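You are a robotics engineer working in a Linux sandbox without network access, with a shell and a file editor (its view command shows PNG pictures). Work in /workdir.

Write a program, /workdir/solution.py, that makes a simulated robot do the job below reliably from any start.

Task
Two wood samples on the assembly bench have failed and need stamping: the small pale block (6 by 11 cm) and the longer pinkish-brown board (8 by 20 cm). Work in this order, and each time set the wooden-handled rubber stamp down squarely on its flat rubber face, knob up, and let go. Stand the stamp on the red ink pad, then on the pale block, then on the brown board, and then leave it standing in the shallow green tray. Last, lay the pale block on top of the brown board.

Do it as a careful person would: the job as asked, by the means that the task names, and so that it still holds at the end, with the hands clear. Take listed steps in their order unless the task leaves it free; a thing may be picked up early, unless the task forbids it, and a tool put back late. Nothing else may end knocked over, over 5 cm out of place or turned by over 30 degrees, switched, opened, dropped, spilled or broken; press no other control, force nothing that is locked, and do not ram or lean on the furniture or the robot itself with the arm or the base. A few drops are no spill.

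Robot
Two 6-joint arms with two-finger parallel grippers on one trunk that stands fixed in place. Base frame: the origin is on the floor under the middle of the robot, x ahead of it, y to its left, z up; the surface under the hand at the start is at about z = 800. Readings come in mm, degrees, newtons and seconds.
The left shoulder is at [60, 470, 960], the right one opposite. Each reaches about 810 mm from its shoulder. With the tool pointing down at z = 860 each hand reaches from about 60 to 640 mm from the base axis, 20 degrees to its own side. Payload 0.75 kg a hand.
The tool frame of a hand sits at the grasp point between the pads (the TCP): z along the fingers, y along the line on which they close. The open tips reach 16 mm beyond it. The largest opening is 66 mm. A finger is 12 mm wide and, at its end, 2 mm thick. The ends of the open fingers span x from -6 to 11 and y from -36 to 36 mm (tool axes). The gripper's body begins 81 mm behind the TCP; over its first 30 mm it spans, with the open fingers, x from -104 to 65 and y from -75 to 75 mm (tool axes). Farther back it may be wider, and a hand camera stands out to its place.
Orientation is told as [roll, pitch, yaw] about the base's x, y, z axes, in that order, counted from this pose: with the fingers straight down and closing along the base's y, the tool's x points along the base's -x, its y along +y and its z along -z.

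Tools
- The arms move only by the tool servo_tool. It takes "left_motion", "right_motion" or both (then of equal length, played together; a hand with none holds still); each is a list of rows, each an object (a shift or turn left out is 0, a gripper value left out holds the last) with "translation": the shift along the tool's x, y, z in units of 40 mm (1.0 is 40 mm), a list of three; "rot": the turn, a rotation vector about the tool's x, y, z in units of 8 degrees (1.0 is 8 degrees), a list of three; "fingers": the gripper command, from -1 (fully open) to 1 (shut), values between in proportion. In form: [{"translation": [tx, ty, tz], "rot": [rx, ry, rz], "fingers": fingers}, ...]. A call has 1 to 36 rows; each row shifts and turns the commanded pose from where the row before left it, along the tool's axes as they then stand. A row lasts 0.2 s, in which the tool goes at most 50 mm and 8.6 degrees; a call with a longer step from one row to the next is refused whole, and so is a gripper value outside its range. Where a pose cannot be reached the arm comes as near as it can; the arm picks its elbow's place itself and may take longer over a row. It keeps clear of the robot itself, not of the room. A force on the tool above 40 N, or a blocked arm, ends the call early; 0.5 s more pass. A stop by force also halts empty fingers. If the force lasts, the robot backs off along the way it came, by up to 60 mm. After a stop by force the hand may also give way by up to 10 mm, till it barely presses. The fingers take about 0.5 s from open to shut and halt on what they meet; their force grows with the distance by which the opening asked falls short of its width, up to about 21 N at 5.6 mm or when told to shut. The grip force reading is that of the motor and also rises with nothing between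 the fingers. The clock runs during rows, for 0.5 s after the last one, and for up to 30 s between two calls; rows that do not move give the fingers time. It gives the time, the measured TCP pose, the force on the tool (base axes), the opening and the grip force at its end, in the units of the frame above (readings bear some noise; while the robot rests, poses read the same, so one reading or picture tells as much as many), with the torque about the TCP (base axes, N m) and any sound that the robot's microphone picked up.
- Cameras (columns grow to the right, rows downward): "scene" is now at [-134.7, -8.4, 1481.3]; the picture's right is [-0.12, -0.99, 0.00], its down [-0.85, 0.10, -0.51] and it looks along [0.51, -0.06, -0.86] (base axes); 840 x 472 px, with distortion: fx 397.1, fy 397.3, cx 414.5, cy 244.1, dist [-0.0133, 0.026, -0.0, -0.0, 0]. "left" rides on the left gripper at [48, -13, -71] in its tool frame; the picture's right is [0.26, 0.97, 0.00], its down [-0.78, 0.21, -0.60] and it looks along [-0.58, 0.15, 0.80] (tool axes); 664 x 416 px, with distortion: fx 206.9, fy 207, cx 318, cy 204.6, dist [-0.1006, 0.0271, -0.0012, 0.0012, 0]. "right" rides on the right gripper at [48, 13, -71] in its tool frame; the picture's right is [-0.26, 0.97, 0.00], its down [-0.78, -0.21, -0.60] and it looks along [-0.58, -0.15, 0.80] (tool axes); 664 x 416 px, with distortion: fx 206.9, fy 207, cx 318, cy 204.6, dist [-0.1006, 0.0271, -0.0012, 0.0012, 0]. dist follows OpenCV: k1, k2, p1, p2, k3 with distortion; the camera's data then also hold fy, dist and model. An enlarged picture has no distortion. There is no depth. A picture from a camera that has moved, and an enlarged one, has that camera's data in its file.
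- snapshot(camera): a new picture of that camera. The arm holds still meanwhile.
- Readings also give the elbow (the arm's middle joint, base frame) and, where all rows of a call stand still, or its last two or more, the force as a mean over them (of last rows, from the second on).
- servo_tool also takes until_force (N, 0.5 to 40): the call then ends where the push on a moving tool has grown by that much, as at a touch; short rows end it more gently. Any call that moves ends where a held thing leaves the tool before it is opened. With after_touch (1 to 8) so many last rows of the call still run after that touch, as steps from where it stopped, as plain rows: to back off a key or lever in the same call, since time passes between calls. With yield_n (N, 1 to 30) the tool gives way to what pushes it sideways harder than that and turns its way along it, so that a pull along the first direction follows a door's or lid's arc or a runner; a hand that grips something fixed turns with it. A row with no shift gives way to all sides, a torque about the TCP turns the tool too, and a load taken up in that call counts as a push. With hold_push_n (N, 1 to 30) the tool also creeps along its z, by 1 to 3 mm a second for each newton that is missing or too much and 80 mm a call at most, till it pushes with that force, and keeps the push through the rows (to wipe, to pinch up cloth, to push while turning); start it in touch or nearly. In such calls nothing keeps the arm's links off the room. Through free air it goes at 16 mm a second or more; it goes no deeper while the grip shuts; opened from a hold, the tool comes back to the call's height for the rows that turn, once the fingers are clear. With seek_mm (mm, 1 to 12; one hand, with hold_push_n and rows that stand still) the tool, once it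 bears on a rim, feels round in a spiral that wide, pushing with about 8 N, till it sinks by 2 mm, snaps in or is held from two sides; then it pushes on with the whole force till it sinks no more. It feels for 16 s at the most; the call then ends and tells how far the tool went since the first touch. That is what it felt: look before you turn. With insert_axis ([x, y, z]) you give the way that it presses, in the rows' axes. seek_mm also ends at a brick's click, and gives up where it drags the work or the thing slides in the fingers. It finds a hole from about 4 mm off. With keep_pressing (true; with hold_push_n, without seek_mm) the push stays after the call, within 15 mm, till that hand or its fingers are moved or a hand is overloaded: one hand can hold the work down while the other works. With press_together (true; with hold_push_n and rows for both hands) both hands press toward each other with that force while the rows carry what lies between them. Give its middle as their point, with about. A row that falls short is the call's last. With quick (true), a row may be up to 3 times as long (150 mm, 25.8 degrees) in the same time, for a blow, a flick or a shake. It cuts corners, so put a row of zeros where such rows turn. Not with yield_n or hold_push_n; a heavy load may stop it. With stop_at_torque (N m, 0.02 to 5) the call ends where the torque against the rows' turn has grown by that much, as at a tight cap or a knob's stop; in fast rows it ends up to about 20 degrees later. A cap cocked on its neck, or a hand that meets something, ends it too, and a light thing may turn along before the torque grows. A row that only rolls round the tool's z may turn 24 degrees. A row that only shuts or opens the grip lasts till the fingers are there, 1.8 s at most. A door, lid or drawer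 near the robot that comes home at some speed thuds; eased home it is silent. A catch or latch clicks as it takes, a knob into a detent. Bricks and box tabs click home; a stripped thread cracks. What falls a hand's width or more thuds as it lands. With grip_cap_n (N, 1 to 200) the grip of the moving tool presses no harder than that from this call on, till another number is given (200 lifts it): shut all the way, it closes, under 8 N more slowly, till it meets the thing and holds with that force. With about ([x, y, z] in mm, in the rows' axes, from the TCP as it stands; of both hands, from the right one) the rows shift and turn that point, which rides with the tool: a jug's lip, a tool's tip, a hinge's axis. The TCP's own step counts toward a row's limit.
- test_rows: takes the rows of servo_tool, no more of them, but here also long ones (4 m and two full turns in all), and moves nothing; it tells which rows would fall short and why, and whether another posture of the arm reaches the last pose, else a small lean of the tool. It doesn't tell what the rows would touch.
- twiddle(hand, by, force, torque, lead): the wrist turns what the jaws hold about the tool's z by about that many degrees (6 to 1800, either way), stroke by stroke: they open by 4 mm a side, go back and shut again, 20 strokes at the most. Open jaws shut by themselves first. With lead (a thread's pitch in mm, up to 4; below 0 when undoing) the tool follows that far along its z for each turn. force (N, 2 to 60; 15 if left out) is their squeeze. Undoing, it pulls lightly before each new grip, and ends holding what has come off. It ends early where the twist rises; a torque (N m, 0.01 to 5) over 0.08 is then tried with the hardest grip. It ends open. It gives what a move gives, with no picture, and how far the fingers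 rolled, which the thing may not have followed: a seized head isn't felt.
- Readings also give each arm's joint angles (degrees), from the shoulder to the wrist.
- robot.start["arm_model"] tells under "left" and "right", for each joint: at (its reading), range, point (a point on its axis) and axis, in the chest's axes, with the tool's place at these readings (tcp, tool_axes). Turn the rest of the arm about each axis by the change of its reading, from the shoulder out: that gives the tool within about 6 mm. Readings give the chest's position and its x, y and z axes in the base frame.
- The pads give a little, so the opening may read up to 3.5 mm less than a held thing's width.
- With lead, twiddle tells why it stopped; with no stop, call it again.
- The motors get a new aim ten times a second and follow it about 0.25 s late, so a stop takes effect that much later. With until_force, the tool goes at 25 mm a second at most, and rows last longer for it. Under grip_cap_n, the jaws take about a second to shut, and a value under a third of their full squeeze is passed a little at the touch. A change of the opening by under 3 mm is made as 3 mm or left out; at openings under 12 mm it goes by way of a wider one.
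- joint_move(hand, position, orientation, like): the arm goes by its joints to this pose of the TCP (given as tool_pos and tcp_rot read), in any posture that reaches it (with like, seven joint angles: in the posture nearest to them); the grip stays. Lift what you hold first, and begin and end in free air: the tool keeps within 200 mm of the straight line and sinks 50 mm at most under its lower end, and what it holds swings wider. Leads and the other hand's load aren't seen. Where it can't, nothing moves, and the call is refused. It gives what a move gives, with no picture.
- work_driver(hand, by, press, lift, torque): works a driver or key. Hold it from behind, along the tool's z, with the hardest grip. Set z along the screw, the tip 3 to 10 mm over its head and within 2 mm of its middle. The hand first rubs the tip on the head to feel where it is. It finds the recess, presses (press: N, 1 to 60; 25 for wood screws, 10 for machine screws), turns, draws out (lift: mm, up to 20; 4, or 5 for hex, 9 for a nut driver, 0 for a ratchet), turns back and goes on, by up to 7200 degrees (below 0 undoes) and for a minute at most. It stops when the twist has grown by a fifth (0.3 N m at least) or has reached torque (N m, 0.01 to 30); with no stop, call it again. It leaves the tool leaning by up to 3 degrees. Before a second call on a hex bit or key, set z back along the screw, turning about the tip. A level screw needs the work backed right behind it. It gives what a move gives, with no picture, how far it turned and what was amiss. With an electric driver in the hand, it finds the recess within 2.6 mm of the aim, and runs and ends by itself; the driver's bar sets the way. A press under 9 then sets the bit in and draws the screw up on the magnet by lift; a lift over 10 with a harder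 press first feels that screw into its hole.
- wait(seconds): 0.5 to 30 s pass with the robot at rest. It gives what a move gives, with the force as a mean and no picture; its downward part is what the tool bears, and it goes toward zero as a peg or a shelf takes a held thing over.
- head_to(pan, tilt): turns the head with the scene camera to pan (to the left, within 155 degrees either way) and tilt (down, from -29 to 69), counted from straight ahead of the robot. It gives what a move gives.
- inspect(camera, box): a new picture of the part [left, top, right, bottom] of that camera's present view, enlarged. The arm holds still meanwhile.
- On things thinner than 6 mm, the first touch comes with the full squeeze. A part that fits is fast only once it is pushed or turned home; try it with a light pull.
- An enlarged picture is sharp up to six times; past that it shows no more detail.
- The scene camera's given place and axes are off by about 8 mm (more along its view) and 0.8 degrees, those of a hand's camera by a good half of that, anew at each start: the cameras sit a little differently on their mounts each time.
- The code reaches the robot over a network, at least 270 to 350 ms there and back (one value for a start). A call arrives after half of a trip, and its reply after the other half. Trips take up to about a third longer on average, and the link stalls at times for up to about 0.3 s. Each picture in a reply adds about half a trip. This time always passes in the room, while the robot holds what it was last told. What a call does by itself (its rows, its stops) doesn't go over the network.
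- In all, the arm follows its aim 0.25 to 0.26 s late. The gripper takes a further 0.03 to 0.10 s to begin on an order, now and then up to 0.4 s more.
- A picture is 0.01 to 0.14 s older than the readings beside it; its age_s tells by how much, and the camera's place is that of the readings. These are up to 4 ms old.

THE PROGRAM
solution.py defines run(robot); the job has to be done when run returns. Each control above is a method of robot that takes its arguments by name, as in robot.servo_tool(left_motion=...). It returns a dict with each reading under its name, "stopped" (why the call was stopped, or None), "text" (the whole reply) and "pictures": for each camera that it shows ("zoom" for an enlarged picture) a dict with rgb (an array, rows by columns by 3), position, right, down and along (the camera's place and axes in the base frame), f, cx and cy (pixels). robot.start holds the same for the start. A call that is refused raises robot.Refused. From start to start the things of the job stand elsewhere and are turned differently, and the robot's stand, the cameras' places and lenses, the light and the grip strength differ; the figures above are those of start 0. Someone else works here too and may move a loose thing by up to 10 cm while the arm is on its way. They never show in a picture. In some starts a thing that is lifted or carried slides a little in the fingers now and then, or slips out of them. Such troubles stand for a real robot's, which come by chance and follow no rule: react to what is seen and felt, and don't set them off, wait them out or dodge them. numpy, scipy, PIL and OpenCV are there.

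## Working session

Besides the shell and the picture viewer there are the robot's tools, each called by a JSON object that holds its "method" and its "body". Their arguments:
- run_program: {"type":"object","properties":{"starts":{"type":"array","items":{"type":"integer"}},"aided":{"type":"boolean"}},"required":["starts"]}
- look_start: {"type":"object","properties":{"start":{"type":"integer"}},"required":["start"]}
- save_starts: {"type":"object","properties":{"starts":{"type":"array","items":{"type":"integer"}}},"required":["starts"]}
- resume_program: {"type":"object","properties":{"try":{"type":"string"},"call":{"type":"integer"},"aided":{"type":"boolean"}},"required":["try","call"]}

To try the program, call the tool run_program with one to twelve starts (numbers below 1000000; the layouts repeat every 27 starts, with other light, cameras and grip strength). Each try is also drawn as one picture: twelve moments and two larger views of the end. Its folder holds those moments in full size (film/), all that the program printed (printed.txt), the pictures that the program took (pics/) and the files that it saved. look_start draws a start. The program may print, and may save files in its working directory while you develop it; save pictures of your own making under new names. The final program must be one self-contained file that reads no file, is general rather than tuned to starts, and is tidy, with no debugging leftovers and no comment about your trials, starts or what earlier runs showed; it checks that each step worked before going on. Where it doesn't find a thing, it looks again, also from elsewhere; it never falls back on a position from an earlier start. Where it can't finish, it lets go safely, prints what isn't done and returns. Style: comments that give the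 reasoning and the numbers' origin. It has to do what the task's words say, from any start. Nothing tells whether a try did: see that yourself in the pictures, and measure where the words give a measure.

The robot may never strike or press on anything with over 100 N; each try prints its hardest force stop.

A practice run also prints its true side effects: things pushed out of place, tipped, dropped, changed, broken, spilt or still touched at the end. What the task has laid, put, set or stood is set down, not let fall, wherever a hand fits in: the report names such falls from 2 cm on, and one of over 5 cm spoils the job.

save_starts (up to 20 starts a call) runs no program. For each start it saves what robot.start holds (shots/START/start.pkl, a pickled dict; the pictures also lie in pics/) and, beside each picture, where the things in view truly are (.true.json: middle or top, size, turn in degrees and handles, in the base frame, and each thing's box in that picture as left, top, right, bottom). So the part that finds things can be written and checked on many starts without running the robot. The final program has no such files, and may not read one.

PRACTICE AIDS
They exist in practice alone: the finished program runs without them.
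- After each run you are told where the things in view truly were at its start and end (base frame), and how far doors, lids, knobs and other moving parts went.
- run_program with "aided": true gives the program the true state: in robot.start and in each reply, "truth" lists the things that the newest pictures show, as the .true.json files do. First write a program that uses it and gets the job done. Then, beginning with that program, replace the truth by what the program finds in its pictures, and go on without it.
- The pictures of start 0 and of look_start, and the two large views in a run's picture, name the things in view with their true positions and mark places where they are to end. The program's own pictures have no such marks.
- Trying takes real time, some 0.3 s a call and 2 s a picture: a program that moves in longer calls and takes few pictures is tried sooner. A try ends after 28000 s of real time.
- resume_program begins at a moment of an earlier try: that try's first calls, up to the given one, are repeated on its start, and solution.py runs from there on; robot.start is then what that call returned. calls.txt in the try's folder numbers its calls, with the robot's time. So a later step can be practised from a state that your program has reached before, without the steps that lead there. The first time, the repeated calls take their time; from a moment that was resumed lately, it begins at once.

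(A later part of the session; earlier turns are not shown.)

```bash
cd /workdir && cat src/d_*.py src/e_*.py
```

```text
# ---------------------------------------------------------------------------
# The bench's grain as a map: it tells where a camera truly is
# ---------------------------------------------------------------------------

MAP_CORNER = np.array([130, -620])  # the map has a pixel a millimetre, rows along x
MAP_SIZE = np.array([700, 1300])


def bench_points(low, high, step=1):
    x, y = np.meshgrid(*[np.arange(a, b, step, dtype=np.float32) for a, b in zip(low, high)], indexing="ij")
    return np.stack([x, y, np.full_like(x, BENCH_Z)], -1)


def on_bench(eye, rays):
    return (eye + rays * (BENCH_Z - eye[2]) / rays[:, 2:])[:, :2]


def log_colour(rgb):
    """Logs of brightness, red over green and green over blue: light and cast only add to these."""
    red, green, blue = np.moveaxis(np.log(np.float32(rgb) + 8), -1, 0)
    return np.stack([green, red - green, green - blue], -1)


def grain_of(view, mask, low, high):
    """The fine figure of the bare bench from above, and where there is any."""
    pixels = view.project(bench_points(low, high))
    colour = log_colour(sample(view.rgb, pixels))
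    bare = sample(np.float32(mask), pixels) > 0.99
    if not bare.any():
        return np.float32(bare), bare
    # What is far darker or of another hue is clutter, which stands above the plane.
    lit = bare & (colour[..., 0] > np.percentile(colour[bare][::7, 0], 90) - 0.8)
    usual = np.median(colour[lit][::7], axis=0)
    bare = lit & (np.abs(blur(colour, 1.5) - usual)[..., 1:].max(-1) < 0.17)
    bare = cv2.erode(np.uint8(bare), np.ones((5, 5), np.uint8)) > 0
    fine, broad = (blur(colour[..., 0] * bare, sigma) / (blur(np.float32(bare), sigma) + 1e-4) for sigma in (1.2, 6))
    # Clipping at about 3 % contrast lets the faint grain count as much as the bold stains.
    return np.tanh((fine - broad) / 0.03) * bare, bare


class BenchMap:
    def __init__(self, view, mask):
        self.grain, self.bare = grain_of(view, mask, MAP_CORNER, MAP_CORNER + MAP_SIZE)

    def match(self, view, mask, radius, half):
        """Finds patches of the view in the map.

        Returns the rays to them in the camera's axes, their places in the map and, for each,
        a 2 x 2 weight: a patch of straight grain fixes its place only across the grain.
        """
        span = 3 * (view.eye[2] - BENCH_Z)  # farther off, the bench is seen too flat
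        low = np.int32(np.maximum(view.eye[:2] - span, MAP_CORNER))
        high = np.int32(np.minimum(view.eye[:2] + span, MAP_CORNER + MAP_SIZE))
        grain, bare = grain_of(view, mask, low, high)
        filled = cv2.blur(np.float32(bare), (2 * half + 1,) * 2, borderType=cv2.BORDER_CONSTANT)
        filled[:half] = filled[-half:] = filled[:, :half] = filled[:, -half:] = 0
        cells = np.argwhere(filled[::8, ::8] > 0.6) * 8
        distance = norm(cells + low - view.eye[:2])
        cells, distance = cells[distance < span], distance[distance < span]
        if len(cells) > 300:  # favour near patches, which the picture shows best
            chance = np.hypot(distance, span / 3) ** -3
            cells = cells[np.random.default_rng(0).choice(len(cells), 300, False, chance / chance.sum())]
        margin = half + radius
        padded = np.pad(self.grain, margin)
        seen, mapped, weights = [], [], []
        for i, j in cells:
            a, b = (i, j) + low - MAP_CORNER
            score = cv2.matchTemplate(padded[a:a + 2 * margin + 1, b:b + 2 * margin + 1],
                                      grain[i - half:i + half + 1, j - half:j + half + 1], cv2.TM_CCORR_NORMED)
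            _, peak, _, (column, row) = cv2.minMaxLoc(score)
            if peak < 0.4 or not (0 < row < 2 * radius and 0 < column < 2 * radius):
                continue
            s = score[row - 1:row + 2, column - 1:column + 2]
            mixed = (s[0, 2] + s[2, 0] - s[0, 0] - s[2, 2]) / 4
            sharpness = np.array([[2 * peak - s[0, 1] - s[2, 1], mixed], [mixed, 2 * peak - s[1, 0] - s[1, 2]]])
            if np.linalg.det(sharpness) < 1e-5:
                continue
            fraction = np.linalg.solve(sharpness, [(s[2, 1] - s[0, 1]) / 2, (s[1, 2] - s[1, 0]) / 2])
            seen.append((*(low + (i, j)), BENCH_Z))
            mapped.append((*(low + (i + row - radius, j + column - radius) + fraction), BENCH_Z))
            weights.append(np.linalg.cholesky(sharpness / (1.05 - peak)).T * 3)
        rays = (np.reshape(seen, (-1, 3)) - view.eye) @ view.pose[:3, :3]
        return rays, np.reshape(mapped, (-1, 3)), np.reshape(weights, (-1, 2, 2))

    def locate(self, view, mask, guess, spread):
        """Corrects the view's pose to agree with the map; False, with the pose guessed, if it can't.

        Where little bare bench shows, the pose stays within about the spread of the guess.
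        """
        for radius, half in ((45, 20), (10, 16), (4, 14)):
            rays, mapped, weights = self.match(view, mask, radius, half)
            if len(rays) < 12:
                break
            if radius == 45:
                # The wide search brings many false matches: keep those that agree within 0.7 degrees.
                found, _, _, agreeing = cv2.solvePnPRansac(
                    mapped, rays[:, :2] / rays[:, 2:], np.eye(3), None, iterationsCount=500,
                    reprojectionError=0.012, flags=cv2.SOLVEPNP_AP3P)
                if not found:
                    break
                rays, mapped, weights = (column[agreeing.ravel()] for column in (rays, mapped, weights))

            def misses(step):
                camera = nudged(guess, step)
                gaps = on_bench(camera[:3, 3], rays @ camera[:3, :3].T) - mapped[:, :2]
                return np.einsum("nij,nj->ni", weights, gaps)

            def residuals(step):
                # A stray match counts for little, and every patch overlaps about 16 others.
                gaps = misses(step)
                return np.append(gaps / np.hypot(1, norm(gaps) / (radius / 2))[:, None] / np.sqrt(16), step / spread)

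            step = least_squares(residuals, step_between(guess, view.pose)).x
            view.pose = nudged(guess, step)
        else:
            agreeing = norm(misses(step)) < 1.5
            if agreeing.sum() >= 20 and agreeing.mean() > 0.4:
                return True
        view.pose = guess
        return False



# ---------------------------------------------------------------------------
# Searching a picture for a shape
# ---------------------------------------------------------------------------

WORK_AREA = np.array([(190, -520), (760, 560)])  # all of the bench that the hands can reach
DIRECTIONS = 12
SURE = 0.8  # chance fits stay below this merit


class Finder:
    """Finds and judges shapes in the part of a view that a mask leaves."""

    def __init__(self, view, mask):
        self.view, self.mask = view, mask
        self.smooth = blur(view.rgb, 1.5)
        # Colours are judged against the bench's, which rids them of light and cast.
        pixels = view.project(bench_points(*WORK_AREA, 5))
        colours = log_colour(sample(self.smooth, pixels)[sample(mask, pixels) > 0])
        self.bench_colour = np.median(colours[colours[:, 0] > np.percentile(colours[:, 0], 90) - 0.6], axis=0)

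    def has_tint(self, shape, points):
        """Whether each point has about the shape's colour or is hidden."""
        pixels = self.view.project(points)
        tints = (log_colour(sample(self.smooth, pixels)) - self.bench_colour)[:, 1:]
        return np.all((shape.tint[0] < tints) & (tints < shape.tint[1]), -1) | (sample(self.mask, pixels) == 0)

    def fit(self, shape, guess, spread, slack):
        """Fits a shape whose outline lies within about slack mm of the guess."""
        pixels = slack * self.view.focal[0] / norm(guess[:3, 3] - self.view.eye)
        reaches = np.round(np.geomspace(max(pixels, 3), 3, 5))
        found = fit_edges(self.view, lambda eye: outline(shape, eye, 240), guess, spread, reaches, self.mask)
        coloured = self.has_tint(shape, apply(found.pose, shape.swatch)).mean()
        return found._replace(support=found.support * min(1, 0.4 + coloured))

    def refine(self, shape, guess, spread, slack):
        """A fit, tried again from 4 mm off to each side: a thing's twin edges can trap it."""
        best = self.fit(shape, guess, spread, slack)
        if best.support > 0.9:
            return best
        hops = (self.fit(shape, nudged(best.pose, turn((0, 0, yaw_of(best.pose))) @ hop), spread, 3)
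                for hop in ((4, 0, 0), (-4, 0, 0), (0, 4, 0), (0, -4, 0)))
        return max([best, *hops], key=merit)

    def edge_maps(self, scale):
        """For each of several directions, how near a pixel is to an edge across it (0 to 1)."""
        small = blur(cv2.resize(self.view.lab, None, fx=scale, fy=scale, interpolation=cv2.INTER_AREA), 0.8)
        dx, dy = (cv2.Sobel(small, cv2.CV_32F, *order, scale=1 / 8) for order in ((1, 0), (0, 1)))
        angles = np.arange(DIRECTIONS) * np.pi / DIRECTIONS
        slopes = np.float32([norm(dx * np.cos(angle) + dy * np.sin(angle)) for angle in angles])
        across = np.clip((slopes - 1.5 * np.roll(slopes, DIRECTIONS // 2, 0)) / (2 * EDGE_STRENGTH), 0, 1)
        maps = np.array([cv2.dilate(layer, np.ones((5, 5), np.uint8)) for layer in across])
        # What can't be seen speaks neither for a place nor against it.
        maps[:, cv2.resize(self.mask, small.shape[1::-1], interpolation=cv2.INTER_NEAREST) == 0] = 0.3
        return np.pad(maps, ((0, 0), (1, 1), (1, 1)), constant_values=0.3)

    def search(self, shape, spots, rest, spread):
        """The best fit of a shape that rests at one of these spots, turned any way about the vertical.

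        rest is its pose relative to the spot, before that turn.
        """
        view = self.view
        middles = spots + apply(rest, shape.swatch).mean(0)
        spots = spots[self.has_tint(shape, middles) & (sample(view.clear, view.project(middles)) > 0)]
        if not len(spots):
            return Fit(rest, 0.0, 0.0)
        distance = np.median(norm(spots - view.eye))
        scale = min(1.0, distance / view.focal[0] / 1.3)  # 1.3 mm a pixel: edges count within 3 mm
        maps = self.edge_maps(scale)
        last = np.array(maps.shape[:0:-1]) - 1
        # Upright, every shape looks the same after half a turn. A step moves its ends by 5 mm.
        extent = norm(apply(rest, shape.corners)[:, :2]).max()
        yaws = np.arange(0, 180 if tilt_of(rest) < 1 else 360, np.degrees(5 / extent))
        # Spots close together show the same edges, so they share one outline.
        _, groups = np.unique(np.floor(spots[:, :2] / (0.25 * distance)), axis=0, return_inverse=True)
        trials = []
        for group, yaw in itertools.product(range(groups.max() + 1), yaws):
            members = spots[groups == group]
            middle = members.mean(0)
            placed = upright(*middle, yaw) @ rest
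            points, directions = outline(shape, apply(inverse(placed), view.eye), 48)
            points = apply(placed, points)
            normals = view.normals(points, directions @ placed[:3, :3].T)
            layers = np.int32(np.round(np.arctan2(*normals.T[::-1]) * DIRECTIONS / np.pi)) % DIRECTIONS
            pixels = view.project(points + (members - middle)[:, None])
            columns, rows = np.moveaxis(np.int32(np.clip((pixels + 0.5) * scale + 1, 0, last)), -1, 0)
            scores = maps[layers, rows, columns].mean(1)
            trials.append((scores.max(), upright(*members[scores.argmax()], yaw) @ rest))
        picked = []
        for _, trial in sorted(trials, key=lambda pair: -pair[0]):
            steps = [step_between(other, trial) for other in picked]
            if all(norm(step[:3]) > 8 or norm(step[3:]) > 15 for step in steps):
                picked.append(trial)
            if len(picked) == 12:
                break
        best = max((self.fit(shape, trial, spread, 4) for trial in picked), key=merit)
        return self.refine(shape, best.pose, spread, 2)


def merit(fit):
    return fit.support * np.sqrt(fit.seen)


def likeliest(usual, unusual):
    """The usual fit if it is sure, else the best of all; the unusual ones have 0.1 taken off."""
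    if merit(usual) >= SURE:
        return usual
    return max([usual] + [fit._replace(support=fit.support - 0.1) for fit in unusual], key=merit)
```

```bash
cd /workdir && cat src/f_*.py src/g_*.py src/h_*.py
```

```text
# ---------------------------------------------------------------------------
# The arm's joints
# ---------------------------------------------------------------------------

def swing(axis, start, end):
    """The angle about the axis that turns the start vectors toward the end vectors."""
    return np.degrees(np.arctan2(np.cross(start, end) @ axis,
                                 np.sum(start * end, -1) - (start @ axis) * (end @ axis)))


class Arm:
    """Tool poses from joint angles and back, for stacks of either.

    The first two axes meet in the shoulder and the last three in the wrist, so the wrist's
    place gives the first three angles and the tool's axes give the rest.
    """

    def __init__(self, start, side):
        model = start["arm_model"][side]
        moving = [k for k, (low, high) in enumerate(model["range"]) if high > low]
        chest = pose(start["chest position"], np.transpose(start["chest axes"]))
        self.home, self.limits = (np.array(model[key])[moving] for key in ("at", "range"))
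        self.points = apply(chest, np.array(model["point"])[moving])
        self.axes = unit(np.array(model["axis"])[moving] @ chest[:3, :3].T)
        self.tool = chest @ pose(model["tcp"], Rotation.from_matrix(np.transpose(model["tool_axes"])).as_matrix())
        self.shoulder, self.elbow, self.wrist = self.points[[1, 2, 4]]

    def turns(self, joint, angles):
        return turn(np.outer(angles, self.axes[joint]))

    def tools(self, angles):
        chain = np.eye(4)
        for joint, point in enumerate(self.points):
            axes = self.turns(joint, angles[:, joint] - self.home[joint])
            chain = chain @ pose(point - axes @ point, axes)
        return chain @ self.tool

    def stretch(self, tools):
        """The vectors from the shoulder to the wrist."""
        return (tools @ inverse(self.tool) @ np.append(self.wrist, 1))[..., :3] - self.shoulder

    def angles(self, tools):
        """The posture with the elbow up and the wrist bent forward, in which the arms start."""
        tools = np.reshape(tools, (-1, 4, 4))
        upper, fore = self.elbow - self.shoulder, self.wrist - self.elbow
        stretch = self.stretch(tools)

        def bend(length):
            cosine = (length ** 2 - upper @ upper - fore @ fore) / (2 * norm(upper) * norm(fore))
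            return np.degrees(np.arccos(np.clip(cosine, -1, 1)))

        def undo(joint, angles, vectors):
            return (vectors[:, None] @ self.turns(joint, angles))[:, 0]

        first = swing(self.axes[0], upper + fore, stretch)
        third = bend(norm(stretch)) - bend(norm(upper + fore))
        second = swing(self.axes[1], upper + self.turns(2, third) @ fore, undo(0, first, stretch))
        along, across = tools[:, :3, 2], tools[:, :3, 0]
        for joint, angles in enumerate((first, second, third)):
            along, across = undo(joint, angles, along), undo(joint, angles, across)
        fourth = swing(self.axes[3], self.tool[:3, 2], along)
        fifth = swing(self.axes[4], self.tool[:3, 2], undo(3, fourth, along))
        sixth = swing(self.axes[5], self.tool[:3, 0], undo(4, fifth, undo(3, fourth, across)))
        return (np.stack([first, second, third, fourth, fifth, sixth], -1) + self.home + 180) % 360 - 180


# ---------------------------------------------------------------------------
# A hand: moving it accurately in spite of soft joints, and looking through its camera
# ---------------------------------------------------------------------------

class Trouble(Exception):
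    """A step didn't go as planned; it is begun again from a fresh look."""


# Measured: a joint trails its command by this many degrees, whichever way it last turned.
FRICTION = np.array([0.1, 1.0, 0.5, 0.25, 0.3, 0.12])
OPEN, SHUT, OPENING = -1.0, 1.0, 66.0
# How far a hand may be from where it is read, and how much that changes with a new posture.
UNLOCATED = np.repeat((15, 4), 3)
DRIFT = np.repeat((6, 1.7), 3)

# One finger in tool axes, with y counted from its pad: the corners of its tip's outline as the
# hand's camera sees it, and a hull round all of it.
FINGERTIP = np.array([(14.1, 13.4, -12), (8.65, 0.3, 16.5), (-1.2, -0.1, 15.5), (-11, 2.6, -12)])
FINGER_HULL = np.array([(9, 0, 17), (-2, 0, 16), (25, 0, -35), (25, 30, -40), (22, 50, -55),
                        (-40, 0, -75), (-40, 80, -75), (20, 80, -75), (20, 0, -75)])
# The gripper's body as the robot's data give it, with the camera.
BODY = np.vstack([grid(169, 150, -81, 6) + (-19.5, 0, 0), grid(169, 150, -111, 3) + (-19.5, 0, 0),
                  [(66, y, -56) for y in (-35, 0, 35)]])
BALL = unit(np.array(list(itertools.product((-1, 0, 1), repeat=3))))


def both_fingers(points, width):
    return [(points + (0, width / 2, 0)) * (1, side, 1) for side in (-1, 1)]


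def fingertip_edges(width):
    points, directions = [], []
    for corners in both_fingers(FINGERTIP, width):
        for start, end, count in zip(corners, corners[1:], (14, 8, 14)):
            points += [start + share * (end - start) for share in np.linspace(0.15, 0.85, count)]
            directions += [unit(end - start)] * count
    return np.array(points), np.array(directions)


class Hand:
    def __init__(self, robot, side):
        self.robot, self.side = robot, side
        self.arm = Arm(robot.start, side)
        self.note(robot.start)
        self.aim = self.read  # the commanded pose, which rows are counted from
        self.heading = np.zeros(6)  # the way that each joint last turned
        self.sag = np.zeros(6)  # what else each joint lacks of its command
        self.error = np.zeros(6)  # the step from the pose as read to the true one
        self.located = None  # the joints' angles at which that was last measured
        self.given_mount = inverse(self.read) @ View(robot.start["pictures"][side]).pose
        self.mount = self.given_mount  # the camera in the tool's frame
        self.mount_found = False
        self.held, self.grip = None, None  # the thing in the fingers, and the tool's pose in its frame
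        self.engaged = False  # whether the fingers may be round or beside a thing

    @property
    def pose(self):
        return nudged(self.read, self.error)

    def note(self, reply):
        axes = Rotation.from_euler("xyz", reply[f"{self.side}_tcp_rot"], degrees=True).as_matrix()
        self.read = pose(reply[f"{self.side}_tool_pos"], axes @ DOWN)
        self.width = reply[f"{self.side}_gripper_width"]
        self.elbow = np.array(reply[f"{self.side}_elbow"])

    def hulls(self):
        """Convex parts that hold the whole arm, whose links are up to 10 cm thick."""
        wrist = self.arm.shoulder + self.arm.stretch(self.pose)
        shoulder, elbow, wrist = (joint + 55 * BALL for joint in (self.arm.shoulder, self.elbow, wrist))
        return [np.vstack([shoulder, elbow]), np.vstack([elbow, wrist]), np.vstack([wrist, apply(self.pose, BODY)]),
                *[apply(self.pose, hull) for hull in both_fingers(FINGER_HULL, self.width)]]

    def doubt(self, angles):
        """How far the error may be from the last one measured, in this posture."""
        if self.located is None:
            return UNLOCATED
        return DRIFT * min(1, 0.2 + norm(angles - self.located) / 130)

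    def angles(self, tools):
        return self.arm.angles(nudged(np.asarray(tools), -self.error))

    def send(self, rows):
        try:
            reply = self.robot.servo_tool(**{f"{self.side}_motion": rows})
        except self.robot.Refused as refusal:
            raise Trouble(f"the {self.side} arm refused a move: {refusal}") from refusal
        self.note(reply)
        if reply["stopped"]:
            self.aim, self.heading, self.sag = self.read, np.zeros(6), np.zeros(6)
            raise Trouble(f"the {self.side} arm stopped: {reply['stopped']}")

    def is_holding(self):
        # The knob is 32 mm wide, the neck 14 and the block 60; the pads give by up to 3.5.
        low, high = (10, 34) if self.held is STAMP else (55, 62)
        return self.held is not None and low < self.width < high

    def check_hold(self):
        if not self.is_holding():
            raise Trouble(f"the {self.held} isn't in the fingers")

    def set_fingers(self, value):
        self.send([{"fingers": value}, {"fingers": value}])

    def follow(self, path):
        """Passes through true poses, one a row, leading each joint by its friction and sag."""
        for first in range(0, len(path), 12):  # the sag changes with the reach, so it is taken anew
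            angles = self.angles([self.pose, *path[first:first + 12]])
            rounding = step_between(self.arm.tools(self.arm.angles(self.aim))[0], self.aim)
            commands, aims = [], [self.aim]
            for before, after in zip(angles, angles[1:]):
                # Under 0.1 degrees, about a millimetre, isn't worth taking up all the slack for.
                self.heading = np.clip(self.heading + (after - before) / 0.05, -1, 1)
                commands.append(after + self.sag + self.heading * FRICTION)
            for command in nudged(self.arm.tools(np.array(commands)), rounding):
                aims += line(aims[-1], command, 48, 8.2)  # a row takes 50 mm and 8.6 degrees
            self.send([{"translation": (step[:3, 3] / 40).tolist(), "rot": (turn_vector(step[:3, :3]) / 8).tolist()}
                       for step in inverse(aims[:-1]) @ aims[1:]])
            self.aim = aims[-1]
            self.sag = self.arm.angles(self.aim)[0] - self.arm.angles(self.read)[0] - self.heading * FRICTION
            log("   move", self.side, len(aims) - 1, "miss", step_between(self.pose, path[first:first + 12][-1]), "head", self.heading, "sag", self.sag)  # DEV

    def move(self, goal, pace=15):
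        """Goes straight to a true pose, by `pace` mm a row."""
        self.follow(line(self.pose, goal, pace, pace / 4))

    def is_at(self, goal, tolerance):
        """Whether the hand is within the tolerance (mm along the tool's x, y, z) and 2 degrees."""
        miss = step_between(self.pose, goal)
        return np.all(np.abs(miss[:3] @ goal[:3, :3]) < tolerance) and norm(miss[3:]) < 2

    def settle(self, goal, tolerance, pace=15):
        for _ in range(4):
            self.move(goal, pace)
            if self.is_at(goal, tolerance):
                return

    def travel(self, goal):
        """Goes to a distant pose in free air, turning the wrist the way round that its joints allow."""
        start, end = self.angles([self.pose, goal])
        count = int(max(norm(goal[:3, 3] - self.pose[:3, 3]) / 30, np.abs(end - start).max() / 6)) + 2
        path = nudged(self.arm.tools(np.linspace(start, end, count)), self.error)
        path[:, :3, 3] = np.linspace(self.pose[:3, 3], goal[:3, 3], count)
        self.follow(path[1:])

    def lower(self, goal, beyond):
        """Goes down to the goal, or up to `beyond` mm past it, till something holds the hand up.

        The force reading is mostly friction, so a touch is told by the hand's staying behind.
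        Returns how far above the goal the hand ends.
        """
        behind, stalls, free_sag = 0, 0, self.sag
        for _ in range(20):
            height = self.pose[2, 3] - goal[2, 3]
            step = min(height + beyond, max(3, height / 2))
            # 4 mm behind is a push of 4 to 12 N. Short of the goal, a joint may just stick for a step.
            if step < 1 or (behind > 4 if height < 3 else behind > 10 and stalls > 1):
                break
            self.move(nudged(goal, (height - step) * UP), 4)
            lag = self.pose[2, 3] - goal[2, 3] - (height - step)
            log(f"   lower {self.pose[2, 3] - goal[2, 3]:.1f} behind {behind + lag:.1f}")  # DEV
            if lag < step / 2:
                behind, stalls, free_sag = 0, 0, self.sag
            else:
                behind, stalls = behind + lag, stalls + 1
        if behind > 2:  # take the push off, or the hand would spring when the fingers open
            self.sag, self.heading = free_sag, np.zeros(6)
            self.follow([self.pose])
            self.sag = free_sag
        return self.pose[2, 3] - goal[2, 3]

    def view(self, picture=None):
        """What the camera shows, from where it is believed to be, with the fingers masked."""
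        view = View(picture or self.robot.snapshot(camera=self.side)["pictures"][self.side])
        read = view.pose @ inverse(self.given_mount)
        if picture is None:
            self.read = read
        tool = nudged(read, self.error)
        view.pose = tool @ self.mount
        view.clear = view.without([apply(tool, hull) for hull in both_fingers(FINGER_HULL, self.width)])
        return view

    def find_mount(self):
        """Corrects the camera's place on the hand, by where the fingertips show in its picture."""
        view = View(self.robot.snapshot(camera=self.side)["pictures"][self.side])
        view.pose = self.given_mount
        edges = fingertip_edges(self.width)
        spread = np.array([4, 4, 5, 0.3, 0.3, 0.3])  # as far as a hand's camera is said to be off
        best = max((fit_edges(view, lambda eye: edges, pose((x, y, 0)), spread, (10, 6, 4, 3, 3))
                    for x, y in itertools.product((-5, 0, 5), repeat=2)), key=lambda fit: fit.support)
        log("mount", self.side, step_between(np.eye(4), best.pose), round(best.support, 2))  # DEV
        if best.support > 0.7:
            self.mount, self.mount_found, self.located = inverse(best.pose) @ self.given_mount, True, None


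# ---------------------------------------------------------------------------
# Planning a transfer: which hand, how it holds the thing and how it sets it down
# ---------------------------------------------------------------------------

CARRY_Z = BENCH_Z + 46  # underside of a carried thing: 15 mm over the board and the tray's rim
BACK_OFF = 60  # from here the fingers are clear of the knob and the camera sees all round it

# Points on the open fingers in tool axes.
FINGERS = np.vstack(both_fingers(np.array([(-6, 3, 16), (11, 3, 16), (-12, 13, -12), (14, 13, -12),
                                           (-25, 42, -45), (25, 42, -45)]), OPENING))


def leaning(azimuth, lean):
    """Tool axes with the fingers leaning forward toward the azimuth, and closing level."""
    return turn((0, 0, azimuth)) @ turn((0, -lean, 0)) @ DOWN


def grips_for(shape):
    """Poses of the tool in the thing's frame, and what each costs."""
    grips = []
    if shape is STAMP:
        # The knob is round and widest 59 mm up, so the pads' middle can meet it from any side.
        # A lean adds reach, and 25 degrees give the camera its best view of the foot.
        # The steep ones also suit a fallen stamp, and are shallower so that the tips miss the bench.
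        for azimuth, lean in itertools.product(range(0, 360, 15), (5, 15, 25, 35, 43, 50, 56, 62, -50, -60)):
            grips.append((pose((0, 0, 59), leaning(azimuth, lean)) @ pose((-3, 0, -4 if abs(lean) < 50 else -7)),
                          ((lean - 25) / 25) ** 2))
        # These, on the knob or the neck, serve only to lay a fallen stamp down in a better way.
        for azimuth, sign, (height, lean) in itertools.product(
                (90, 270), (1, -1), ((59, 80), (59, 100), (59, 118), (59, 132), (32, 60), (32, 80), (32, 100))):
            grips.append((pose((0, 0, height), leaning(azimuth, sign * lean)) @ pose((-3, 0, -7)), 5.0))
    else:
        # The block fits between the fingers only across its width. Their tips stay 3 mm over its
        # underside, or 8 where it leans on something.
        for azimuth, lean, along, tips in itertools.product((0, 180), range(-30, 50, 10), range(-24, 25, 12), (3, 8)):
            grip = pose((along, 0, 0), leaning(azimuth, lean)) @ pose((-3, 0, -9))
            grips.append((nudged(grip, (tips - apply(grip, FINGERS)[:, 2].min()) * UP),
                          ((lean - 10) / 20) ** 2 + (along / 15) ** 2 + tips - 3))
    return [np.array(column) for column in zip(*grips)]


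def room_left(shape, target, place):
    """How far inside the target's standing room the thing's foot is, at a place in the target's frame."""
    foot = apply(place, rectangle(*shape.size[:2], 0))
    return np.min(target.size[:2] / 2 - np.abs(foot[:, :2]))


def places_on(shape, target, where):
    """Poses in which the thing stands well within the target, and what each costs."""
    places = []
    for along, yaw in itertools.product((-30, -10, 0, 10, 30), range(0, 360, 6)):
        place = upright(along, 0, target.size[2], yaw)
        askew = abs((yaw + 90) % 180 - 90)
        if room_left(shape, target, place) > 4.5 and askew in (0, 6, 12, 18, 30, 48, 66, 90):
            places.append((where @ place, np.sqrt(askew / 6) + askew / 30 + abs(along) / 10))
    return [np.array(column) for column in zip(*places)]


def distance_to(things, tools, points):
    """For each tool pose, how near these points of the hand come to any of the things."""
    nearest = np.full(len(tools), 100.0)
    for shape, place in things.items():
        local = inverse(place) @ tools
        local = points @ local[:, :3, :3].transpose(0, 2, 1) + local[:, None, :3, 3]
        for low, high in shape.boxes:
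            nearest = np.minimum(nearest, norm(local - np.clip(local, low, high)).min(1))
    return nearest


def penalty(value, easy, limit):
    """0 on the easy side, rising to 6 at the limit, and infinite beyond."""
    share = np.maximum((value - easy) / (limit - easy), 0)
    return np.where(share > 1, np.inf, 6 * share ** 2)


def strain(hand, tools, others):
    """The cost of each of these tool poses, infinite where it can't be taken."""
    angles = hand.angles(tools)
    # The arm is straight at 606 mm; near that, friction reads as a force that stops it.
    cost = penalty(norm(hand.arm.stretch(nudged(tools, -hand.error))), 510, 580)
    cost += penalty(angles[:, 4], 40, 12)  # a straight wrist must spin to follow a small turn
    cost += penalty(np.abs(angles[:, 3]), 0, 150) + (angles[:, 5] / 150) ** 2
    cost += penalty(np.minimum(angles - hand.arm.limits[:, 0], hand.arm.limits[:, 1] - angles).min(1), 20, 5)
    able = np.isfinite(cost)
    tools = tools[able]
    body, tips = ((tools[:, 2, :3] @ points.T).min(1) + tools[:, 2, 3] - BENCH_Z for points in (BODY, FINGERS))
    cost[able] += (penalty(body, 45, 18)  # the pad's lid and a pencil lie about as high as 17 mm
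                   + penalty(tips, 3, 0) + penalty(distance_to(others, tools, BODY), 25, 6)
                   + penalty(distance_to(others, tools, FINGERS), 8, 1) / 2)
    return cost


def carried(shape, grip, tool):
    """The tool's pose, raised or lowered till the thing in it is at carrying height."""
    return nudged(tool, (CARRY_Z - apply(tool @ inverse(grip), shape.corners)[:, 2].min()) * UP)


def route(hand, shape, grip, start, end, others):
    """Tool poses that carry the thing from over the start to over the end, or None.

    The way is straight, or bowed as little as it takes to pass the standing stamp.
    """
    start, end = carried(shape, grip, start), carried(shape, grip, end)
    straight = [start] + line(start, end, 15, 4)
    sideways = unit(np.cross(UP, end[:3, 3] - start[:3, 3]))
    underside = apply(inverse(grip), grid(*shape.size[:2], 0))
    for bow in (0, 40, -40, 80, -80, 130, -130):
        path = np.array([carried(shape, grip, nudged(tool, bow * np.sin(angle) * sideways))
                         for tool, angle in zip(straight, np.linspace(0, np.pi, len(straight)))])
        if (np.isfinite(strain(hand, path, others)).all() and distance_to(others, path, underside).min() > 12
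                and np.abs(np.diff(hand.angles(path), axis=0)).max() < 20):
            return path
    return None


Plan = namedtuple("Plan", "hand grip place cost")


def plan_transfer(hands, shape, where, grips, places, others):
    """The cheapest way to bring the thing from where it is to one of the places, or None."""
    (grips, grip_costs), (places, place_costs) = grips, places
    options = []
    for hand in hands:
        costs = grip_costs + strain(hand, where @ grips, others)
        able = np.flatnonzero(np.isfinite(costs))
        if len(able):
            puts = (places[:, None] @ grips[able]).reshape(-1, 4, 4)
            costs = strain(hand, puts, others).reshape(len(places), -1) + costs[able] + place_costs[:, None]
            options += [Plan(hand, grips[able[j]], places[i], costs[i, j]) for i, j in np.argwhere(costs < np.inf)]
    for plan in sorted(options, key=lambda option: option.cost)[:40]:
        if route(plan.hand, shape, plan.grip, where @ plan.grip, plan.place @ plan.grip, others) is not None:
            return plan
    return None
```

```bash
cd /workdir && cat src/i_*.py
```

```text
# ---------------------------------------------------------------------------
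# What stands where on the bench
# ---------------------------------------------------------------------------

# How far a pose may differ from a guess: (x, y, z) in mm, then turns about them in degrees.
FLAT = np.array([10, 10, 0.01, 0.01, 0.01, 8])
NEARLY_FLAT = np.array([10, 10, 1.5, 0.7, 0.7, 8])
ANY_HEIGHT = np.array([15, 15, 15, 1, 1, 8])
ANY_WAY = np.array([8, 8, 8, 15, 15, 15])

# How things may lie after a slip, with their middles over the origin. The stamp falls on its knob
# and a long side of its foot; the block may lean on an edge 15 or 30 mm high.
FALLEN = pose((0, 39, 15), turn((89, 0, 0)))
MISHAPS = {STAMP: [(FALLEN, NEARLY_FLAT), (FALLEN, ANY_WAY)],
           BLOCK: [(pose((0, 0, height), turn(tilt)), ANY_WAY)
                   for height, tilt in ((7, (14, 0, 0)), (14, (28, 0, 0)), (12, (0, 13, 0)))]}


def has_fallen(place):
    return tilt_of(place) > 60


def top_of(shape, place):
    return apply(place, shape.corners)[:, 2].max()


class Bench:
    def __init__(self, robot):
        self.robot = robot
        self.things = {}  # shape: pose
        self.lost = {}  # shape: where it was before it went missing
        self.map = None
        self.camera = None  # the scene camera's true pose
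        self.correction = np.zeros(6)  # the step from its given pose to that

    def others(self, *shapes):
        return {shape: place for shape, place in self.things.items() if shape not in shapes}

    # --- The scene camera ---

    def enlarged(self, middle):
        """A picture, enlarged 3.8 times, round a direction given as slopes to the camera's axis."""
        lens = self.robot.start["pictures"]["scene"]
        box = (middle + np.outer((-1, 1), (0.28, 0.157))) * lens["f"] + (lens["cx"], lens["cy"])
        return self.robot.inspect(camera="scene", box=box.ravel().round().tolist())["pictures"]["zoom"]

    def corrected(self, picture):
        view = View(picture)
        self.camera = view.pose = nudged(view.pose, self.correction)
        return view

    def overview(self):
        """Six enlarged pictures joined into one of the whole work area."""
        focal, size = 1500.0, (2460, 920)
        joined = np.zeros((*size[::-1], 3), np.uint8)
        for tile in map(self.enlarged, itertools.product((-0.54, 0, 0.54), (-0.15, 0.15))):
            scale = focal / tile["f"]
            mapping = [[scale, 0, size[0] / 2 - scale * tile["cx"]], [0, scale, size[1] / 2 - scale * tile["cy"]]]
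            cv2.warpAffine(tile["rgb"], np.array(mapping), size, joined, borderMode=cv2.BORDER_TRANSPARENT)
        return self.corrected(dict(tile, rgb=joined, f=focal, cx=size[0] / 2, cy=size[1] / 2))

    def closeup(self, shape):
        ray = apply(inverse(self.camera), self.things[shape][:3, 3])
        return self.corrected(self.enlarged(np.clip(ray[:2] / ray[2], (-0.7, -0.4), (0.7, 0.4))))

    # --- Finding things ---

    def lowered(self, shape, points):
        """The points, each put on the bench or on what the thing would stand on there."""
        points = points * (1, 1, 0) + BENCH_Z * UP
        for other, place in self.others(shape, STAMP).items():
            if shape is STAMP or shape is BLOCK:
                inside = np.all(np.abs(apply(inverse(place), points)[:, :2]) < other.size[:2] / 2, axis=1)
                points[inside, 2] = np.maximum(points[inside, 2], place[2, 3] + other.size[2])
        return points

    def fit(self, view, shape, guess, spread, slack=5):
        """The fit of a thing that rests within about slack mm of the guess; higher ones may hide it."""
        tilted = tilt_of(guess) > 4
        if not tilted:
            guess = upright(*self.lowered(shape, guess[None, :3, 3])[0], yaw_of(guess))
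        higher = {other: place for other, place in self.others(shape).items()
                  if top_of(other, place) > top_of(shape, guess) + 5}
        finder = Finder(view, view.without(bodies(higher)))
        return likeliest(finder.refine(shape, guess, spread, slack),
                         [finder.refine(shape, guess, ANY_WAY, slack)] if tilted else [])

    def search(self, view, shape, spread, near, radius):
        """The best fit of a thing within the radius of a point, whatever it rests on."""
        finder = Finder(view, view.without(bodies(self.others(*SHAPES[:SHAPES.index(shape) + 1]))))
        spots = np.float64(bench_points(*WORK_AREA, 4).reshape(-1, 3))
        spots = self.lowered(shape, spots[norm(spots - near) < radius])
        return likeliest(finder.search(shape, spots, np.eye(4), spread),
                         (finder.search(shape, spots, *mishap) for mishap in MISHAPS.get(shape, [])))

    def find(self, view, shape, spread):
        """Looks for the thing where it last was, then round there, then anywhere; True if it is found."""
        last = self.things.pop(shape, self.lost.get(shape))
        fit = Fit(np.eye(4), 0.0, 0.0) if last is None else self.fit(view, shape, last, spread)
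        if last is not None and merit(fit) < SURE:  # things are moved by 10 cm at most
            fit = max(fit, self.search(view, shape, spread, last[:3, 3], 130), key=merit)
        if merit(fit) < shape.least_merit:
            fit = self.search(view, shape, spread, 0, np.inf)
        log("survey", shape, show(fit.pose), f"{fit.support:.2f} {fit.seen:.2f}")  # DEV
        self.lost[shape] = last
        if merit(fit) >= shape.least_merit:
            self.things[shape] = fit.pose
        return shape in self.things

    def find_all(self, view):
        """Finds the things from the top down, so that what stands on each is known and can be masked."""
        for shape in reversed(SHAPES):
            self.find(view, shape, FLAT)
        dump(view, self.things)  # DEV
        self.map = BenchMap(view, view.without(bodies(self.things), 6))

    # --- Where the cameras truly are ---

    def locate(self, view, spread):
        """Corrects a hand's view by the bench's grain; returns the mask of the bare bench, or None."""
        guess = view.pose
        # The things' masks fit only once the camera's pose is about right, so it takes two goes.
        for _ in range(2):
            before, mask = view.pose, view.without(bodies(self.things))
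            if not self.map.locate(view, mask, guess, spread):
                return None
            if np.all(np.abs(step_between(before, view.pose)) < (3, 3, 3, 1, 1, 1)):
                break
        return mask

    def level(self, view, hand_views):
        """Corrects the scene camera's tilt and height, which are given about 1 degree and 1 cm off.

        A tilt skews the map, so that no pose of a hand's camera can match it; the height follows
        from how large the two wood samples look.
        """
        matches = [(other.pose, *self.map.match(other, mask, 5, 16))
                   for other in hand_views if (mask := self.locate(other, UNLOCATED)) is not None]

        def misses(values):
            gaps = [values[:2] / 0.8]
            for (camera, rays, mapped, weights), step in zip(matches, values[2:].reshape(-1, 6)):
                camera = nudged(camera, step)
                gap = (on_bench(camera[:3, 3], rays @ camera[:3, :3].T)
                       - on_bench(view.eye, (mapped - view.eye) @ turn((*values[:2], 0)).T))
                gaps.append(np.einsum("nij,nj->ni", weights, gap).ravel())
            return np.concatenate(gaps)

        tilt = least_squares(misses, np.zeros(2 + 6 * len(matches)), loss="cauchy").x[:2]
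        given, view.pose = view.pose, nudged(view.pose, (0, 0, 0, *tilt, 0))
        finder, heights = Finder(view, view.clear), []
        for shape in {BOARD, BLOCK} & set(self.things):
            guess = upright(*apply(view.pose @ inverse(given), self.things[shape][:3, 3]), yaw_of(self.things[shape]))
            heights.append(finder.fit(shape, guess, ANY_HEIGHT * (1, 1, 1, 0, 0, 1), 3).pose[2, 3] - BENCH_Z)
        view.pose = nudged(view.pose, -np.mean(heights or 0) * UP)
        self.correction = step_between(given, view.pose)
        log("level", len(matches), self.correction, heights)  # DEV

    # --- Places ---

    def free_places(self, shape):
        """Poses for the thing on bare bench or where it is now, the nearest first."""
        where = self.things[shape]
        spots = np.vstack([where[:3, 3] * (1, 1, 0) + BENCH_Z * UP,
                           bench_points((280, -260), (540, 340), 50).reshape(-1, 3)])
        spots = spots[np.argsort(norm(spots - where[:3, 3]))]
        rests = [FALLEN, np.eye(4)] if has_fallen(where) else [np.eye(4)]
        for spot, rest, yaw in itertools.product(spots, rests, range(0, 360, 30)):
            place = upright(*spot, yaw)
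            foot = grid(*np.ptp(apply(rest, shape.corners)[:, :2], axis=0) + 30, 0, 9)
            points = apply(place, foot)
            bare = sample(np.uint8(self.map.bare), (points[:, :2] - MAP_CORNER)[:, ::-1]) > 0
            own = distance_to({shape: where}, pose(points), np.zeros((1, 3))) < 25
            if (bare | own).mean() > 0.95 and distance_to(self.others(shape), place[None], foot)[0] > 5:
                yield place @ rest

    def room_on(self, shape, target):
        """How far inside the target's rim the thing stands; below 0 if it doesn't stand flat on it."""
        place = inverse(self.things[target]) @ self.things[shape]
        if tilt_of(place) > 5 or abs(place[2, 3] - target.size[2]) > 8:
            return -np.inf
        return room_left(shape, target, place)

    def stands_on(self, shape, target):
        return shape in self.things and target in self.things and self.room_on(shape, target) > -2
```

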